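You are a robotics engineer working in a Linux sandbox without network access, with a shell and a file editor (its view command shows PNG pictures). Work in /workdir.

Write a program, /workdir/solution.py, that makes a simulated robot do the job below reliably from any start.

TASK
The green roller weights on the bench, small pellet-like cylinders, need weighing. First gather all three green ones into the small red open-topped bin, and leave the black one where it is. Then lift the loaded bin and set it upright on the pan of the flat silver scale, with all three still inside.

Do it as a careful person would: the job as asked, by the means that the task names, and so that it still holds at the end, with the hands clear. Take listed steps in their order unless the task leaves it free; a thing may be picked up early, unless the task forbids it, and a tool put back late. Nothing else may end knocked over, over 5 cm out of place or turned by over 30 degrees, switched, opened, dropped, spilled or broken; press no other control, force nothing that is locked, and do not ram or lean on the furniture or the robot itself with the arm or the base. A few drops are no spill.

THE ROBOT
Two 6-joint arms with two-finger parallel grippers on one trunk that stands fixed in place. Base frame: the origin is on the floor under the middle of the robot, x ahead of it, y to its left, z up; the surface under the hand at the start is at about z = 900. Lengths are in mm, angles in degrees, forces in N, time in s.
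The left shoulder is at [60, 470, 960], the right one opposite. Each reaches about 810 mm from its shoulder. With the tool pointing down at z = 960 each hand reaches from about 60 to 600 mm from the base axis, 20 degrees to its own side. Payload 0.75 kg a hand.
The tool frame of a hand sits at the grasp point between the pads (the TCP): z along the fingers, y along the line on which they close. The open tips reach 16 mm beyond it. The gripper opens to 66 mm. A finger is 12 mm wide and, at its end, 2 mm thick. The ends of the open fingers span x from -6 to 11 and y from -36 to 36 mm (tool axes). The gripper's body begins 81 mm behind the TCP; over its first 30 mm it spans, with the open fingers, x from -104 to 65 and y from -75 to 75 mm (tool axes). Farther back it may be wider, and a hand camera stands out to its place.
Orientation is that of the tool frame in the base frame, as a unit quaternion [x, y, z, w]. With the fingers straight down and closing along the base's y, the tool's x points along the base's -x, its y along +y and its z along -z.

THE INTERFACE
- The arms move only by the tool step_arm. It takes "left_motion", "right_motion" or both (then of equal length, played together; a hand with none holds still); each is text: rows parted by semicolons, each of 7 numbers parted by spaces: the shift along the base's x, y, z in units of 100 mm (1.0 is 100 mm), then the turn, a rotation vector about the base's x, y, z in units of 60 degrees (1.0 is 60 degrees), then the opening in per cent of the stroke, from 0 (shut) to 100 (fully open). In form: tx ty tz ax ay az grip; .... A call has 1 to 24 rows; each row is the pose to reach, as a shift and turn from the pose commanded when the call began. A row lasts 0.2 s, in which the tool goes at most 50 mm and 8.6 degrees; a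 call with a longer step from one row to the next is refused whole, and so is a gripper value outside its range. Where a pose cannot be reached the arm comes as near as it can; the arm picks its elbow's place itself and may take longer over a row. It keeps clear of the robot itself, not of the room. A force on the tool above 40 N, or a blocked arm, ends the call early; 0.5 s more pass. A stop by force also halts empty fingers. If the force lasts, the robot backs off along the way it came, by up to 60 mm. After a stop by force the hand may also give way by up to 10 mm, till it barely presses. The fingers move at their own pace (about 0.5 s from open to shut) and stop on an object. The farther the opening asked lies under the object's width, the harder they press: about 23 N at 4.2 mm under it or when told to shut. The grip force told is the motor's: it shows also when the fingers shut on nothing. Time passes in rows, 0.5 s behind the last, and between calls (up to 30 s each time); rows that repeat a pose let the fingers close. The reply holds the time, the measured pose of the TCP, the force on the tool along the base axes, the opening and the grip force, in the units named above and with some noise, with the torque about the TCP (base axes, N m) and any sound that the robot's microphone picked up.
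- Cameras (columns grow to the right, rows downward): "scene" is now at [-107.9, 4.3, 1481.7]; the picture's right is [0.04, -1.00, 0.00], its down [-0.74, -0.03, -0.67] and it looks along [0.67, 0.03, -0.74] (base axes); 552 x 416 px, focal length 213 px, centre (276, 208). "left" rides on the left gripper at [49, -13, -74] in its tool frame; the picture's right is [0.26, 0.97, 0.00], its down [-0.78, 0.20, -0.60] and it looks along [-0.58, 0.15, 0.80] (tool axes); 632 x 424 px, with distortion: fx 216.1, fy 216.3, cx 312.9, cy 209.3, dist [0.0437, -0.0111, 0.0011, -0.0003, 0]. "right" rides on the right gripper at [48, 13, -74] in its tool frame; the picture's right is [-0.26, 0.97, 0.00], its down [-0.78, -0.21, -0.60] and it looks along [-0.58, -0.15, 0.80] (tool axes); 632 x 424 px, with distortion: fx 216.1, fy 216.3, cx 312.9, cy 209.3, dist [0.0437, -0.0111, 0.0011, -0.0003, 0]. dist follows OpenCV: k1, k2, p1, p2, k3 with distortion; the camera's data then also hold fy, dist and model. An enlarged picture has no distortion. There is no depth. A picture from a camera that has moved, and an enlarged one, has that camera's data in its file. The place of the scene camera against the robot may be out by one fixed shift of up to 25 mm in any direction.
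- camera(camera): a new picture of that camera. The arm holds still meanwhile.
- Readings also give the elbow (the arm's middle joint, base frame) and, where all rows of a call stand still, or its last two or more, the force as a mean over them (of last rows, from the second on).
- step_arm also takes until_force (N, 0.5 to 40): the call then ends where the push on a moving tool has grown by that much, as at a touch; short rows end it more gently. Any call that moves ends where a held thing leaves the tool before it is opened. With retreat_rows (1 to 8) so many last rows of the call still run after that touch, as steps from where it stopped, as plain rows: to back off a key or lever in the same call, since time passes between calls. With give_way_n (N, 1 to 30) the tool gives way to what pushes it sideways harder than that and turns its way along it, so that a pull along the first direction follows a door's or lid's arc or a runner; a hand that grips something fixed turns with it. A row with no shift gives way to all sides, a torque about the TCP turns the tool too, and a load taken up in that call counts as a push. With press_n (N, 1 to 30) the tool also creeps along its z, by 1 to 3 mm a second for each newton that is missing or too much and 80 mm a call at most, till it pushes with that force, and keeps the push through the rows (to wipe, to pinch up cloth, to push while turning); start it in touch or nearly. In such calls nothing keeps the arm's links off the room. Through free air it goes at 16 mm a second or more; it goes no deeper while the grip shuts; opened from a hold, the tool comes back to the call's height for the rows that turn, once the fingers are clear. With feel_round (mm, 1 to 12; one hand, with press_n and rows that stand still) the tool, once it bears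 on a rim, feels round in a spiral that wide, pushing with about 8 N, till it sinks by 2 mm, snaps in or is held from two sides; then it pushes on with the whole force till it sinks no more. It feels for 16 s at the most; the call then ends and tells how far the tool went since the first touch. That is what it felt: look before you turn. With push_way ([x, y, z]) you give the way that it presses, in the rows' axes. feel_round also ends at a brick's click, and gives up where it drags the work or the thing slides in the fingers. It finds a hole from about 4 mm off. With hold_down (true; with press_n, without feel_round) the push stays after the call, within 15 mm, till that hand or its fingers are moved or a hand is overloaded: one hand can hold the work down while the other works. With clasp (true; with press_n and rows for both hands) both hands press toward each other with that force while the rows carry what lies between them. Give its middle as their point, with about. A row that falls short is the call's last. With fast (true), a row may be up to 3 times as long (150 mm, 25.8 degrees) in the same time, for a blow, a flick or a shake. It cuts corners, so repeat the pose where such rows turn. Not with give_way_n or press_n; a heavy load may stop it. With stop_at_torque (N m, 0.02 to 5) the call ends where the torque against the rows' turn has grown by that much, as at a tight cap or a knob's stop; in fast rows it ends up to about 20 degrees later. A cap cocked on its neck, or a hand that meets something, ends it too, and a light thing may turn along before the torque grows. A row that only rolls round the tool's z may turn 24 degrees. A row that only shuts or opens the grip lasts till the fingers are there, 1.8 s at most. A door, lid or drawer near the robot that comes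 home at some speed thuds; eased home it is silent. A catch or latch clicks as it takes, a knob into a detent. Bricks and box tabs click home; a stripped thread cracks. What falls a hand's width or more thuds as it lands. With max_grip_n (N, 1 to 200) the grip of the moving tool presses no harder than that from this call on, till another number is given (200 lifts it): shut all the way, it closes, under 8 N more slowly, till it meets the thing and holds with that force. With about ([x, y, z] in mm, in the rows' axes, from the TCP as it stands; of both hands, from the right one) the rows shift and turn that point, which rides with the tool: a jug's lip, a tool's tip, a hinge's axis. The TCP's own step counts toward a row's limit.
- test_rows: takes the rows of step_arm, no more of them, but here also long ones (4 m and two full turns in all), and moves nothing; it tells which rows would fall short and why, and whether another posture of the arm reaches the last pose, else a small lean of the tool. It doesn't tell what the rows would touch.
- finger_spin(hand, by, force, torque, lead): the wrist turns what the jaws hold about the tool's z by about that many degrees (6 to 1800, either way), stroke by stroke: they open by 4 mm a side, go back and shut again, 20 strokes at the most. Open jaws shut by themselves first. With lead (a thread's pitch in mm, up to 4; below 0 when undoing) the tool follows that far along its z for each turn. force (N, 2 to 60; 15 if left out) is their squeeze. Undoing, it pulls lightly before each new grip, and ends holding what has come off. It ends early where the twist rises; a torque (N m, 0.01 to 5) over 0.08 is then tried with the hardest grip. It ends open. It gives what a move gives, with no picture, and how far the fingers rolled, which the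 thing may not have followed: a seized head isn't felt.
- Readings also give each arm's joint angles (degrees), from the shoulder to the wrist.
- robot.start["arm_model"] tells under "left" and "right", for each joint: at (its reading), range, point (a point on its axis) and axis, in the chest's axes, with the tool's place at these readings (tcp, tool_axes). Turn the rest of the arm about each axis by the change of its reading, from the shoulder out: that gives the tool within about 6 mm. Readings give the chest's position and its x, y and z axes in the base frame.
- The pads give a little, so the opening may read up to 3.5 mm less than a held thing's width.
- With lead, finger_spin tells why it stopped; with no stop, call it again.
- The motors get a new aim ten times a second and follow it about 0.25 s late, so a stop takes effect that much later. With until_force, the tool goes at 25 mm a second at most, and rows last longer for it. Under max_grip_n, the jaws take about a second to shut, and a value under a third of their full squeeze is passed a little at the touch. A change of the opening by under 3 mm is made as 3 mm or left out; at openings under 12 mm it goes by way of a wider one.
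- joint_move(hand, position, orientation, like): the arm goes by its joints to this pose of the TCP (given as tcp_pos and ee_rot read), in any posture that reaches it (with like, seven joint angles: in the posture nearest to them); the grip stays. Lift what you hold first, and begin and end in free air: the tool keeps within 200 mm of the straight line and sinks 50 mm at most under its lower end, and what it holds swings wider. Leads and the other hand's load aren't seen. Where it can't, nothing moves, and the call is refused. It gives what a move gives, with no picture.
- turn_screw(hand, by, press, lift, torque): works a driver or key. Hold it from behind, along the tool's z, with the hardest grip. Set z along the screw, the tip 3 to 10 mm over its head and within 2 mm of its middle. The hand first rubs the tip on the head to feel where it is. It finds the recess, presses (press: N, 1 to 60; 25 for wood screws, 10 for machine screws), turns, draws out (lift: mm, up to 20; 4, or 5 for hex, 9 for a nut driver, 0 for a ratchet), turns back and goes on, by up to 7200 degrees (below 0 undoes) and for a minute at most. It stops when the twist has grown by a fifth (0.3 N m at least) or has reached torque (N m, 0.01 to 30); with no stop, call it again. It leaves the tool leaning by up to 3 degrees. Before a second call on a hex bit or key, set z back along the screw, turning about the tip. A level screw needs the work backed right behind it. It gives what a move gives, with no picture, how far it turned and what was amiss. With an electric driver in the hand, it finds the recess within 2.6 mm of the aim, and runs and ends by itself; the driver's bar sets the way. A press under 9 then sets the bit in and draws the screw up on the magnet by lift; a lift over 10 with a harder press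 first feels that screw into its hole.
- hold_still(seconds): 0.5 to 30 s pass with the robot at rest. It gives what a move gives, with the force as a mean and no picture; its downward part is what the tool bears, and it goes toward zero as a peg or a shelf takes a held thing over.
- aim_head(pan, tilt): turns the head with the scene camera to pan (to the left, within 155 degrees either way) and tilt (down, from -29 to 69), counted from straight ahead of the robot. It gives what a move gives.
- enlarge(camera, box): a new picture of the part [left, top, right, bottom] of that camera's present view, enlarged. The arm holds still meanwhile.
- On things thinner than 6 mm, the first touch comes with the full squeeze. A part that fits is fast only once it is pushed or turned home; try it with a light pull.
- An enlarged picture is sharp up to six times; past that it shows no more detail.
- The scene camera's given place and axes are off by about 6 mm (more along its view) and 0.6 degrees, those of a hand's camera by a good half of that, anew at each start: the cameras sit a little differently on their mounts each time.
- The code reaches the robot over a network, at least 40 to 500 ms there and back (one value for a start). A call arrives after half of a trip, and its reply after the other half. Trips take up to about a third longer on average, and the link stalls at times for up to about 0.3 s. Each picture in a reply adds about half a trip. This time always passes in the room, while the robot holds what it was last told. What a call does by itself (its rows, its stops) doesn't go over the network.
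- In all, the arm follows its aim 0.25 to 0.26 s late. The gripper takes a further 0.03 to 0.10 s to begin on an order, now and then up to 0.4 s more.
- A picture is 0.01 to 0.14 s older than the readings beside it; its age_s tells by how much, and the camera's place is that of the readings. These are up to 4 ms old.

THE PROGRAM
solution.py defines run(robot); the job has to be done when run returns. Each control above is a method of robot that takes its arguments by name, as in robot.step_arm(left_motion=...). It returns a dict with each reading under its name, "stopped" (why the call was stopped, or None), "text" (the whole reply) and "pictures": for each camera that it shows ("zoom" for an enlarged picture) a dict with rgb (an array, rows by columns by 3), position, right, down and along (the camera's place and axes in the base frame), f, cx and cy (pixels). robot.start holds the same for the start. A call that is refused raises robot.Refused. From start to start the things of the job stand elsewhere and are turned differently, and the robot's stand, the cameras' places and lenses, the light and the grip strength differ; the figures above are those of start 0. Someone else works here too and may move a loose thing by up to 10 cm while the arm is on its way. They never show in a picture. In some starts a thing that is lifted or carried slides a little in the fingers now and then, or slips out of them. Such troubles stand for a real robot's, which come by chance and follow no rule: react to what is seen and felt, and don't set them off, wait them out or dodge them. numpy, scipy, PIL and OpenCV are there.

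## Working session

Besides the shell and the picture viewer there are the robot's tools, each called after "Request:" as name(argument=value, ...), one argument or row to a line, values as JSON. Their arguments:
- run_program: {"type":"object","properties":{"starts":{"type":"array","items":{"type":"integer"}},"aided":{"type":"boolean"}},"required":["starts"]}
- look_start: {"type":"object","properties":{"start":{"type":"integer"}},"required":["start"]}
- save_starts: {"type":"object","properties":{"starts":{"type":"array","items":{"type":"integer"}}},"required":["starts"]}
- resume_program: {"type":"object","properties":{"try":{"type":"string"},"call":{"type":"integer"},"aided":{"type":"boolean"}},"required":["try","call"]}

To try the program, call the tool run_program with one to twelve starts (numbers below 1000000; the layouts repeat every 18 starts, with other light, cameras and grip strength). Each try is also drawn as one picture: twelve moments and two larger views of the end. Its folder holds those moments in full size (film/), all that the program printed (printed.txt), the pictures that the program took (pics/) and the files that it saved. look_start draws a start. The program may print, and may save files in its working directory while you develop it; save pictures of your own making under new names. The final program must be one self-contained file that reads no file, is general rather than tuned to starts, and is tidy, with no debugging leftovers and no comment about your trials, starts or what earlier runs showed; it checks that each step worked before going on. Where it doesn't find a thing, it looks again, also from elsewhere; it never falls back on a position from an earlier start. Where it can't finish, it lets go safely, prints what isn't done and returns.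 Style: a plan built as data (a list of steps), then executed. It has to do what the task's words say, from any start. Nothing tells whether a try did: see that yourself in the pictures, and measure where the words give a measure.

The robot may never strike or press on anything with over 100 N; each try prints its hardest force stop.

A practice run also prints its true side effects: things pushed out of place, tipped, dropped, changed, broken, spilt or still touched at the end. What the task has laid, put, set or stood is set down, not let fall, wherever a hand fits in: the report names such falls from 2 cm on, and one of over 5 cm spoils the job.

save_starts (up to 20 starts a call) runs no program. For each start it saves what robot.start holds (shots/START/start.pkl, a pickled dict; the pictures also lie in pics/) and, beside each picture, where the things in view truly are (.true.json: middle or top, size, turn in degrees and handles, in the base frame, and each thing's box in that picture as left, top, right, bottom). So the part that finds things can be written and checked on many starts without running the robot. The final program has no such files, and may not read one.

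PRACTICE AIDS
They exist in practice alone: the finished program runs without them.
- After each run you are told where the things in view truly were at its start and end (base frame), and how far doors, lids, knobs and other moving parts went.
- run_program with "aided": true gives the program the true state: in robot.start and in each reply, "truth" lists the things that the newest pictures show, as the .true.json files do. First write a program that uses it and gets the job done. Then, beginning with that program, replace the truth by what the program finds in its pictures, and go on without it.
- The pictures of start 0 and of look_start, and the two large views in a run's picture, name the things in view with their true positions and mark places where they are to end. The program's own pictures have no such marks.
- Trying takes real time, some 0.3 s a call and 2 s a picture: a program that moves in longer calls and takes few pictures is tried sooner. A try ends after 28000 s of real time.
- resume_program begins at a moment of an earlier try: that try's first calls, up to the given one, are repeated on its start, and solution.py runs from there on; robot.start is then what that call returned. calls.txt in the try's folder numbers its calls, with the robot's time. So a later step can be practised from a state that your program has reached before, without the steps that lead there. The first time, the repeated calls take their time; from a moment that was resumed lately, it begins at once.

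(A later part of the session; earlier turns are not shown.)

Request:
run_program(
  starts=[153,154,155,156,157,158,159,160,161],
  aided=false,
)

```text
start 153: the program ran to its end; ended at 330 s after 170 calls; force stops 0; side effects: none; picture: runs/015_start153/film.png
truly, at the start (base frame, mm): parts bin middle [515.0, -113.0, 926.0], turned 0.0 degrees; sixteen gram roller weight middle [395.0, -51.0, 909.0], turned -11.0 degrees; sixteen gram roller weight middle [384.0, -107.0, 909.0], turned -6.0 degrees; parts scale pan top [478.0, 160.0, 918.0], turned -90.0 degrees; parts scale tare button middle [374.0, 105.0, 919.0], slid to -0.0 (shut 0.0, open 2.0); worn roller weight middle [390.0, 10.0, 909.0], turned 90.0 degrees; parts scale middle [460.0, 160.0, 909.0], turned -90.0 degrees; cloth middle [434.0, -554.0, 905.0], its own corners [[475.0, -603.0, 901.0], [478.0, -597.0, 902.0], [481.0, -593.0, 903.0], [474.0, -597.0, 906.0]], 29% lying open; soldering iron lead middle [561.0, -678.0, 906.0]; solder reel middle [410.0, -1002.0, 937.0], turned -90.0 degrees; soldering iron middle [647.0, -794.0, 940.0], turned -90.0 degrees; test plug lead middle [656.0, 17.0, 910.0]; test plug middle [680.0, 110.0, 942.0], turned 90.0 degrees
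truly, at the end (base frame, mm): sixteen gram roller weight middle [488.0, 191.0, 930.0], turned 102.0 degrees; parts bin middle [479.0, 160.0, 944.0], turned -1.0 degrees; sixteen gram roller weight middle [476.0, 160.0, 930.0], turned -63.0 degrees; sixteen gram roller weight middle [503.0, 143.0, 930.0], turned -51.0 degrees; parts scale pan top [478.0, 160.0, 918.0], turned -90.0 degrees; flat lead battery middle [470.0, 500.0, 959.0], turned -90.0 degrees; cloth middle [434.0, -554.0, 905.0], its own corners [[475.0, -603.0, 901.0], [478.0, -597.0, 902.0], [481.0, -593.0, 903.0], [474.0, -597.0, 906.0]], 29% lying open; parts scale middle [460.0, 160.0, 909.0], turned -90.0 degrees; parts scale tare button middle [374.0, 105.0, 919.0], slid to -0.0 (shut 0.0, open 2.0); charging plug lead middle [654.0, 338.0, 910.0]; worn roller weight middle [390.0, 10.0, 909.0], turned 90.0 degrees; charging plug middle [680.0, 430.0, 942.0], turned 90.0 degrees
truly, parts that move: parts scale tare button slides from 0 (shut) to 2 (open) mm: -0 at the start, -0 to -0 on the way, -0 at the end; injector fuel head turns from 0 (shut) to 85 (open) degrees: 85 at the start, 85 to 85 on the way, 85 at the end; load key slides from 0 (shut) to 4 (open) mm: -0 at the start, -0 to -0 on the way, -0 at the end; injector test key slides from 0 (shut) to 4 (open) mm: -0 at the start, -0 to -0 on the way, -0 at the end; charger mode dial turns from 0 (shut) to 120 (open) degrees: 0 at the start, 0 to 0 on the way, 0 at the end; springs drawer slides from 0 (shut) to 115 (open) mm: -0 at the start, -0 to -0 on the way, -0 at the end
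Done: the bin stands on the pan with the three green rollers.

start 154: the program ran to its end; ended at 307 s after 168 calls; force stops 0; side effects: none; picture: runs/015_start154/film.png
truly, at the start (base frame, mm): sixteen gram roller weight middle [539.0, -57.0, 909.0], turned -49.0 degrees; parts bin middle [438.0, 134.0, 926.0], turned 55.0 degrees; sixteen gram roller weight middle [350.0, 9.0, 909.0], turned 87.0 degrees; sixteen gram roller weight middle [312.0, -109.0, 909.0], turned -34.0 degrees; parts scale pan top [428.0, 310.0, 918.0], turned -90.0 degrees; parts scale tare button middle [324.0, 255.0, 919.0], slid to -0.0 (shut 0.0, open 2.0); worn roller weight middle [340.0, 160.0, 909.0], turned 90.0 degrees; parts scale middle [410.0, 310.0, 909.0], turned -90.0 degrees; cloth middle [384.0, -404.0, 905.0], its own corners [[425.0, -453.0, 901.0], [428.0, -447.0, 902.0], [431.0, -443.0, 903.0], [424.0, -447.0, 906.0]], 29% lying open; soldering iron lead middle [511.0, -528.0, 906.0]; solder reel middle [360.0, -852.0, 937.0], turned -90.0 degrees; soldering iron middle [597.0, -644.0, 940.0], turned -90.0 degrees; wire splice in its holder middle [500.0, -820.0, 935.0], turned -90.0 degrees; test plug lead middle [606.0, 167.0, 910.0]; test plug middle [630.0, 260.0, 942.0], turned 90.0 degrees
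truly, at the end (base frame, mm): sixteen gram roller weight middle [404.0, 309.0, 930.0], turned 22.0 degrees; parts bin middle [431.0, 310.0, 944.0], turned 89.0 degrees; sixteen gram roller weight middle [459.0, 309.0, 930.0], turned 144.0 degrees; sixteen gram roller weight middle [436.0, 335.0, 930.0], turned 120.0 degrees; parts scale pan top [428.0, 310.0, 918.0], turned -90.0 degrees; parts scale tare button middle [324.0, 255.0, 919.0], slid to -0.0 (shut 0.0, open 2.0); cloth middle [384.0, -404.0, 905.0], its own corners [[425.0, -453.0, 901.0], [428.0, -447.0, 902.0], [431.0, -443.0, 903.0], [424.0, -447.0, 906.0]], 29% lying open; parts scale middle [410.0, 310.0, 909.0], turned -90.0 degrees; worn roller weight middle [340.0, 160.0, 909.0], turned 90.0 degrees; flat lead battery middle [420.0, 650.0, 959.0], turned -90.0 degrees; soldering iron lead middle [511.0, -528.0, 906.0]; charging plug lead middle [604.0, 488.0, 910.0]; test plug middle [630.0, 260.0, 942.0], turned 90.0 degrees; soldering iron middle [597.0, -644.0, 940.0], turned -90.0 degrees; test plug lead middle [606.0, 167.0, 910.0]; charging plug middle [630.0, 580.0, 942.0], turned 90.0 degrees
truly, parts that move: parts scale tare button slides from 0 (shut) to 2 (open) mm: -0 at the start, -0 to -0 on the way, -0 at the end; load key slides from 0 (shut) to 4 (open) mm: -0 at the start, -0 to -0 on the way, -0 at the end; injector fuel head turns from 0 (shut) to 85 (open) degrees: 85 at the start, 85 to 85 on the way, 85 at the end; injector test key slides from 0 (shut) to 4 (open) mm: -0 at the start, -0 to -0 on the way, -0 at the end; charger mode dial turns from 0 (shut) to 120 (open) degrees: 0 at the start, 0 to 0 on the way, 0 at the end
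Done: the bin stands on the pan with the three green rollers.

start 155: the program ran to its end; ended at 264 s after 149 calls; force stops 0; side effects: none; picture: runs/015_start155/film.png
truly, at the start (base frame, mm): sixteen gram roller weight middle [352.0, 66.0, 909.0], turned -94.0 degrees; parts bin middle [549.0, 78.0, 926.0], turned -43.0 degrees; sixteen gram roller weight middle [398.0, 114.0, 909.0], turned 1.0 degrees; sixteen gram roller weight middle [407.0, 72.0, 909.0], turned -118.0 degrees; parts scale pan top [478.0, 360.0, 918.0], turned -90.0 degrees; parts scale tare button middle [374.0, 305.0, 919.0], slid to -0.0 (shut 0.0, open 2.0); worn roller weight middle [390.0, 210.0, 909.0], turned 90.0 degrees; cloth middle [434.0, -354.0, 905.0], its own corners [[475.0, -403.0, 901.0], [478.0, -397.0, 902.0], [481.0, -393.0, 903.0], [474.0, -397.0, 906.0]], 29% lying open; parts scale middle [460.0, 360.0, 909.0], turned -90.0 degrees; soldering iron lead middle [561.0, -478.0, 906.0]; soldering iron middle [647.0, -594.0, 940.0], turned -90.0 degrees; solder reel middle [410.0, -802.0, 937.0], turned -90.0 degrees; test plug lead middle [656.0, 217.0, 910.0]
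truly, at the end (base frame, mm): sixteen gram roller weight middle [498.0, 348.0, 930.0], turned -40.0 degrees; parts bin middle [475.0, 360.0, 944.0], turned 0.0 degrees; sixteen gram roller weight middle [467.0, 341.0, 930.0], turned 33.0 degrees; sixteen gram roller weight middle [478.0, 376.0, 930.0], turned -56.0 degrees; parts scale pan top [478.0, 360.0, 918.0], turned -90.0 degrees; cloth middle [434.0, -354.0, 905.0], its own corners [[475.0, -403.0, 901.0], [478.0, -397.0, 902.0], [481.0, -393.0, 903.0], [474.0, -397.0, 906.0]], 29% lying open; parts scale middle [460.0, 360.0, 909.0], turned -90.0 degrees; worn roller weight middle [390.0, 210.0, 909.0], turned 90.0 degrees; soldering iron lead middle [561.0, -478.0, 906.0]; flat lead battery middle [470.0, 700.0, 959.0], turned -90.0 degrees; soldering iron middle [647.0, -594.0, 940.0], turned -90.0 degrees; test plug middle [680.0, 310.0, 942.0], turned 90.0 degrees
truly, parts that move: parts scale tare button slides from 0 (shut) to 2 (open) mm: -0 at the start, -0 to -0 on the way, -0 at the end; load key slides from 0 (shut) to 4 (open) mm: -0 at the start, -0 to -0 on the way, -0 at the end; injector fuel head turns from 0 (shut) to 85 (open) degrees: 85 at the start, 85 to 85 on the way, 85 at the end; injector test key slides from 0 (shut) to 4 (open) mm: -0 at the start, -0 to -0 on the way, -0 at the end; charger mode dial turns from 0 (shut) to 120 (open) degrees: 0 at the start, 0 to 0 on the way, 0 at the end
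Done: the bin stands on the pan with the three green rollers.

start 156: the program ran to its end; ended at 289 s after 169 calls; force stops 0; side effects: none; picture: runs/015_start156/film.png
truly, at the start (base frame, mm): sixteen gram roller weight middle [432.0, -122.0, 909.0], turned 65.0 degrees; parts bin middle [463.0, 88.0, 926.0], turned -104.0 degrees; sixteen gram roller weight middle [388.0, -73.0, 909.0], turned -7.0 degrees; sixteen gram roller weight middle [388.0, -27.0, 909.0], turned -170.0 degrees; parts scale pan top [428.0, 260.0, 918.0], turned -90.0 degrees; parts scale tare button middle [324.0, 205.0, 919.0], slid to -0.0 (shut 0.0, open 2.0); worn roller weight middle [340.0, 110.0, 909.0], turned 90.0 degrees; parts scale middle [410.0, 260.0, 909.0], turned -90.0 degrees; test plug lead middle [606.0, 117.0, 910.0]; test plug middle [630.0, 210.0, 942.0], turned 90.0 degrees; cloth middle [384.0, -454.0, 905.0], its own corners [[425.0, -503.0, 901.0], [428.0, -497.0, 902.0], [431.0, -493.0, 903.0], [424.0, -497.0, 906.0]], 29% lying open
truly, at the end (base frame, mm): sixteen gram roller weight middle [417.0, 285.0, 930.0], turned 40.0 degrees; parts bin middle [432.0, 259.0, 944.0], turned -91.0 degrees; sixteen gram roller weight middle [417.0, 235.0, 930.0], turned -40.0 degrees; sixteen gram roller weight middle [438.0, 258.0, 930.0], turned -111.0 degrees; parts scale pan top [428.0, 260.0, 918.0], turned -90.0 degrees; cloth middle [384.0, -454.0, 905.0], its own corners [[425.0, -503.0, 901.0], [428.0, -497.0, 902.0], [431.0, -493.0, 903.0], [424.0, -497.0, 906.0]], 29% lying open; parts scale middle [410.0, 260.0, 909.0], turned -90.0 degrees; flat lead battery middle [420.0, 600.0, 959.0], turned -90.0 degrees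; worn roller weight middle [340.0, 110.0, 909.0], turned 90.0 degrees; soldering iron lead middle [511.0, -578.0, 906.0]; charging plug lead middle [604.0, 438.0, 910.0]; charging plug middle [630.0, 530.0, 942.0], turned 90.0 degrees; test plug middle [630.0, 210.0, 942.0], turned 90.0 degrees
truly, parts that move: parts scale tare button slides from 0 (shut) to 2 (open) mm: -0 at the start, -0 to -0 on the way, -0 at the end; load key slides from 0 (shut) to 4 (open) mm: -0 at the start, -0 to -0 on the way, -0 at the end; injector fuel head turns from 0 (shut) to 85 (open) degrees: 85 at the start, 85 to 85 on the way, 85 at the end; charger mode dial turns from 0 (shut) to 120 (open) degrees: 0 at the start, 0 to 0 on the way, 0 at the end; injector test key slides from 0 (shut) to 4 (open) mm: -0 at the start, -0 to -0 on the way, -0 at the end
Done: the bin stands on the pan with the three green rollers.

start 157: the program ran to its end; ended at 275 s after 151 calls; force stops 0; side effects: none; picture: runs/015_start157/film.png
truly, at the start (base frame, mm): parts bin middle [476.0, -86.0, 926.0], turned -114.0 degrees; sixteen gram roller weight middle [339.0, -79.0, 909.0], turned -155.0 degrees; sixteen gram roller weight middle [309.0, 6.0, 909.0], turned -148.0 degrees; parts scale pan top [428.0, 210.0, 918.0], turned -90.0 degrees; parts scale tare button middle [324.0, 155.0, 919.0], slid to -0.0 (shut 0.0, open 2.0); worn roller weight middle [340.0, 60.0, 909.0], turned 90.0 degrees; parts scale middle [410.0, 210.0, 909.0], turned -90.0 degrees; cloth middle [384.0, -504.0, 905.0], its own corners [[425.0, -553.0, 901.0], [428.0, -547.0, 902.0], [431.0, -543.0, 903.0], [424.0, -547.0, 906.0]], 29% lying open; soldering iron lead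 middle [511.0, -628.0, 906.0]; soldering iron middle [597.0, -744.0, 940.0], turned -90.0 degrees; solder reel middle [360.0, -952.0, 937.0], turned -90.0 degrees; test plug lead middle [606.0, 67.0, 910.0]; test plug middle [630.0, 160.0, 942.0], turned 90.0 degrees; wire splice in its holder middle [500.0, -920.0, 935.0], turned -90.0 degrees
truly, at the end (base frame, mm): sixteen gram roller weight middle [458.0, 220.0, 930.0], turned 9.0 degrees; parts bin middle [432.0, 210.0, 944.0], turned -90.0 degrees; sixteen gram roller weight middle [435.0, 204.0, 930.0], turned -121.0 degrees; sixteen gram roller weight middle [419.0, 235.0, 930.0], turned -121.0 degrees; parts scale pan top [428.0, 210.0, 918.0], turned -90.0 degrees; cloth middle [384.0, -504.0, 905.0], its own corners [[425.0, -553.0, 901.0], [428.0, -547.0, 902.0], [431.0, -543.0, 903.0], [424.0, -547.0, 906.0]], 29% lying open; flat lead battery middle [420.0, 550.0, 959.0], turned -90.0 degrees; parts scale middle [410.0, 210.0, 909.0], turned -90.0 degrees; charging plug lead middle [604.0, 388.0, 910.0]; worn roller weight middle [340.0, 60.0, 909.0], turned 90.0 degrees; charging plug middle [630.0, 480.0, 942.0], turned 90.0 degrees; soldering iron lead middle [511.0, -628.0, 906.0]; charger mode dial middle [690.0, 430.0, 969.0], turned to 0.0 degrees (shut 0.0, open 120.0); test plug middle [630.0, 160.0, 942.0], turned 90.0 degrees
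truly, parts that move: parts scale tare button slides from 0 (shut) to 2 (open) mm: -0 at the start, -0 to -0 on the way, -0 at the end; injector test key slides from 0 (shut) to 4 (open) mm: -0 at the start, -0 to -0 on the way, -0 at the end; injector fuel head turns from 0 (shut) to 85 (open) degrees: 85 at the start, 85 to 85 on the way, 85 at the end; load key slides from 0 (shut) to 4 (open) mm: -0 at the start, -0 to -0 on the way, -0 at the end; charger mode dial turns from 0 (shut) to 120 (open) degrees: 0 at the start, 0 to 0 on the way, 0 at the end
Done: the bin stands on the pan with the three green rollers.

start 158: the program ran to its end; ended at 357 s after 189 calls; force stops 0; side effects: none; picture: runs/015_start158/film.png
truly, at the start (base frame, mm): sixteen gram roller weight middle [513.0, -56.0, 909.0], turned -141.0 degrees; parts bin middle [500.0, 136.0, 926.0], turned -142.0 degrees; sixteen gram roller weight middle [388.0, 72.0, 909.0], turned 21.0 degrees; sixteen gram roller weight middle [466.0, -104.0, 909.0], turned -169.0 degrees; parts scale pan top [478.0, 310.0, 918.0], turned -90.0 degrees; parts scale tare button middle [374.0, 255.0, 919.0], slid to -0.0 (shut 0.0, open 2.0); worn roller weight middle [390.0, 160.0, 909.0], turned 90.0 degrees; parts scale middle [460.0, 310.0, 909.0], turned -90.0 degrees; test plug lead middle [656.0, 167.0, 910.0]; test plug middle [680.0, 260.0, 942.0], turned 90.0 degrees; cloth middle [434.0, -404.0, 905.0], its own corners [[475.0, -453.0, 901.0], [478.0, -447.0, 902.0], [481.0, -443.0, 903.0], [474.0, -447.0, 906.0]], 29% lying open
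truly, at the end (base frame, mm): sixteen gram roller weight middle [465.0, 279.0, 930.0], turned 15.0 degrees; parts bin middle [478.0, 309.0, 944.0], turned -90.0 degrees; sixteen gram roller weight middle [492.0, 308.0, 930.0], turned 73.0 degrees; sixteen gram roller weight middle [463.0, 331.0, 930.0], turned 3.0 degrees; parts scale pan top [478.0, 310.0, 918.0], turned -90.0 degrees; cloth middle [434.0, -404.0, 905.0], its own corners [[475.0, -453.0, 901.0], [478.0, -447.0, 902.0], [481.0, -443.0, 903.0], [474.0, -447.0, 906.0]], 29% lying open; parts scale middle [460.0, 310.0, 909.0], turned -90.0 degrees; worn roller weight middle [390.0, 160.0, 909.0], turned 90.0 degrees; flat lead battery middle [470.0, 650.0, 959.0], turned -90.0 degrees; soldering iron lead middle [561.0, -528.0, 906.0]; charging plug lead middle [654.0, 488.0, 910.0]
truly, parts that move: parts scale tare button slides from 0 (shut) to 2 (open) mm: -0 at the start, -0 to -0 on the way, -0 at the end; load key slides from 0 (shut) to 4 (open) mm: -0 at the start, -0 to -0 on the way, -0 at the end; injector fuel head turns from 0 (shut) to 85 (open) degrees: 85 at the start, 85 to 85 on the way, 85 at the end; injector test key slides from 0 (shut) to 4 (open) mm: -0 at the start, -0 to -0 on the way, -0 at the end; charger mode dial turns from 0 (shut) to 120 (open) degrees: 0 at the start, 0 to 0 on the way, 0 at the end
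Done: the bin stands on the pan with the three green rollers.

start 159: the program ran to its end; ended at 372 s after 171 calls; force stops 0; side effects: none; picture: runs/015_start159/film.png
truly, at the start (base frame, mm): sixteen gram roller weight middle [426.0, -12.0, 909.0], turned 139.0 degrees; parts bin middle [472.0, 93.0, 926.0], turned -166.0 degrees; sixteen gram roller weight middle [331.0, 81.0, 909.0], turned -173.0 degrees; sixteen gram roller weight middle [510.0, -8.0, 909.0], turned -69.0 degrees; parts scale pan top [428.0, 310.0, 918.0], turned -90.0 degrees; parts scale tare button middle [324.0, 255.0, 919.0], slid to -0.0 (shut 0.0, open 2.0); worn roller weight middle [340.0, 160.0, 909.0], turned 90.0 degrees; parts scale middle [410.0, 310.0, 909.0], turned -90.0 degrees; test plug lead middle [606.0, 167.0, 910.0]; test plug middle [630.0, 260.0, 942.0], turned 90.0 degrees; cloth middle [384.0, -404.0, 905.0], its own corners [[425.0, -453.0, 901.0], [428.0, -447.0, 902.0], [431.0, -443.0, 903.0], [424.0, -447.0, 906.0]], 29% lying open
truly, at the end (base frame, mm): sixteen gram roller weight middle [456.0, 307.0, 930.0], turned 131.0 degrees; parts bin middle [431.0, 308.0, 944.0], turned -93.0 degrees; sixteen gram roller weight middle [425.0, 335.0, 930.0], turned -29.0 degrees; sixteen gram roller weight middle [415.0, 295.0, 930.0], turned 91.0 degrees; parts scale pan top [428.0, 310.0, 918.0], turned -90.0 degrees; parts scale tare button middle [324.0, 255.0, 919.0], slid to -0.0 (shut 0.0, open 2.0); cloth middle [384.0, -404.0, 905.0], its own corners [[425.0, -453.0, 901.0], [428.0, -447.0, 902.0], [431.0, -443.0, 903.0], [424.0, -447.0, 906.0]], 29% lying open; parts scale middle [410.0, 310.0, 909.0], turned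 -90.0 degrees; worn roller weight middle [340.0, 160.0, 909.0], turned 90.0 degrees; flat lead battery middle [420.0, 650.0, 959.0], turned -90.0 degrees; soldering iron lead middle [511.0, -528.0, 906.0]; charging plug lead middle [604.0, 488.0, 910.0]; test plug middle [630.0, 260.0, 942.0], turned 90.0 degrees; soldering iron middle [597.0, -644.0, 940.0], turned -90.0 degrees; test plug lead middle [606.0, 167.0, 910.0]; charging plug middle [630.0, 580.0, 942.0], turned 90.0 degrees
truly, parts that move: parts scale tare button slides from 0 (shut) to 2 (open) mm: -0 at the start, -0 to -0 on the way, -0 at the end; load key slides from 0 (shut) to 4 (open) mm: -0 at the start, -0 to -0 on the way, -0 at the end; injector fuel head turns from 0 (shut) to 85 (open) degrees: 85 at the start, 85 to 85 on the way, 85 at the end; injector test key slides from 0 (shut) to 4 (open) mm: -0 at the start, -0 to -0 on the way, -0 at the end; charger mode dial turns from 0 (shut) to 120 (open) degrees: 0 at the start, 0 to 0 on the way, 0 at the end
Done: the bin stands on the pan with the three green rollers.

start 160: the program ran to its end; ended at 297 s after 158 calls; force stops 0; side effects: none; picture: runs/015_start160/film.png
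truly, at the start (base frame, mm): sixteen gram roller weight middle [467.0, -125.0, 909.0], turned 84.0 degrees; parts bin middle [511.0, 90.0, 926.0], turned -160.0 degrees; sixteen gram roller weight middle [403.0, -66.0, 909.0], turned 41.0 degrees; sixteen gram roller weight middle [352.0, 9.0, 909.0], turned -5.0 degrees; parts scale pan top [478.0, 260.0, 918.0], turned -90.0 degrees; parts scale tare button middle [374.0, 205.0, 919.0], slid to -0.0 (shut 0.0, open 2.0); worn roller weight middle [390.0, 110.0, 909.0], turned 90.0 degrees; parts scale middle [460.0, 260.0, 909.0], turned -90.0 degrees; test plug middle [680.0, 210.0, 942.0], turned 90.0 degrees; test plug lead middle [656.0, 117.0, 910.0]
truly, at the end (base frame, mm): sixteen gram roller weight middle [464.0, 245.0, 930.0], turned -120.0 degrees; parts bin middle [477.0, 258.0, 944.0], turned -91.0 degrees; sixteen gram roller weight middle [505.0, 257.0, 930.0], turned 99.0 degrees; sixteen gram roller weight middle [475.0, 284.0, 930.0], turned 127.0 degrees; parts scale pan top [478.0, 260.0, 918.0], turned -90.0 degrees; cloth middle [434.0, -454.0, 905.0], its own corners [[475.0, -503.0, 901.0], [478.0, -497.0, 902.0], [481.0, -493.0, 903.0], [474.0, -497.0, 906.0]], 29% lying open; parts scale middle [460.0, 260.0, 909.0], turned -90.0 degrees; flat lead battery middle [470.0, 600.0, 959.0], turned -90.0 degrees; worn roller weight middle [390.0, 110.0, 909.0], turned 90.0 degrees; soldering iron lead middle [561.0, -578.0, 906.0]; charging plug lead middle [654.0, 438.0, 910.0]
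truly, parts that move: parts scale tare button slides from 0 (shut) to 2 (open) mm: -0 at the start, -0 to -0 on the way, -0 at the end; load key slides from 0 (shut) to 4 (open) mm: -0 at the start, -0 to -0 on the way, -0 at the end; injector fuel head turns from 0 (shut) to 85 (open) degrees: 85 at the start, 85 to 85 on the way, 85 at the end; charger mode dial turns from 0 (shut) to 120 (open) degrees: 0 at the start, 0 to 0 on the way, 0 at the end; injector test key slides from 0 (shut) to 4 (open) mm: -0 at the start, -0 to -0 on the way, -0 at the end
Done: the bin stands on the pan with the three green rollers.

start 161: the program ran to its end; ended at 251 s after 145 calls; force stops 0; side effects: none; picture: runs/015_start161/film.png
truly, at the start (base frame, mm): sixteen gram roller weight middle [559.0, -152.0, 909.0], turned 142.0 degrees; parts bin middle [478.0, -13.0, 926.0], turned 8.0 degrees; sixteen gram roller weight middle [451.0, -178.0, 909.0], turned 46.0 degrees; sixteen gram roller weight middle [397.0, -191.0, 909.0], turned 49.0 degrees; parts scale pan top [478.0, 160.0, 918.0], turned -90.0 degrees; parts scale tare button middle [374.0, 105.0, 919.0], slid to -0.0 (shut 0.0, open 2.0); worn roller weight middle [390.0, 10.0, 909.0], turned 90.0 degrees; parts scale middle [460.0, 160.0, 909.0], turned -90.0 degrees; cloth middle [434.0, -554.0, 905.0], its own corners [[475.0, -603.0, 901.0], [478.0, -597.0, 902.0], [481.0, -593.0, 903.0], [474.0, -597.0, 906.0]], 29% lying open
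truly, at the end (base frame, mm): sixteen gram roller weight middle [464.0, 140.0, 930.0], turned 110.0 degrees; parts bin middle [479.0, 159.0, 944.0], turned 0.0 degrees; sixteen gram roller weight middle [491.0, 182.0, 930.0], turned 70.0 degrees; sixteen gram roller weight middle [498.0, 146.0, 930.0], turned 12.0 degrees; parts scale pan top [478.0, 160.0, 918.0], turned -90.0 degrees; flat lead battery middle [470.0, 500.0, 959.0], turned -90.0 degrees; cloth middle [434.0, -554.0, 905.0], its own corners [[475.0, -603.0, 901.0], [478.0, -597.0, 902.0], [481.0, -593.0, 903.0], [474.0, -597.0, 906.0]], 29% lying open; parts scale middle [460.0, 160.0, 909.0], turned -90.0 degrees; charging plug lead middle [654.0, 338.0, 910.0]
truly, parts that move: parts scale tare button slides from 0 (shut) to 2 (open) mm: -0 at the start, -0 to -0 on the way, -0 at the end; load key slides from 0 (shut) to 4 (open) mm: -0 at the start, -0 to -0 on the way, -0 at the end; injector fuel head turns from 0 (shut) to 85 (open) degrees: 85 at the start, 85 to 85 on the way, 85 at the end; injector test key slides from 0 (shut) to 4 (open) mm: -0 at the start, -0 to -0 on the way, -0 at the end; charger mode dial turns from 0 (shut) to 120 (open) degrees: 0 at the start, 0 to 0 on the way, 0 at the end
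Done: the bin stands on the pan with the three green rollers.
```

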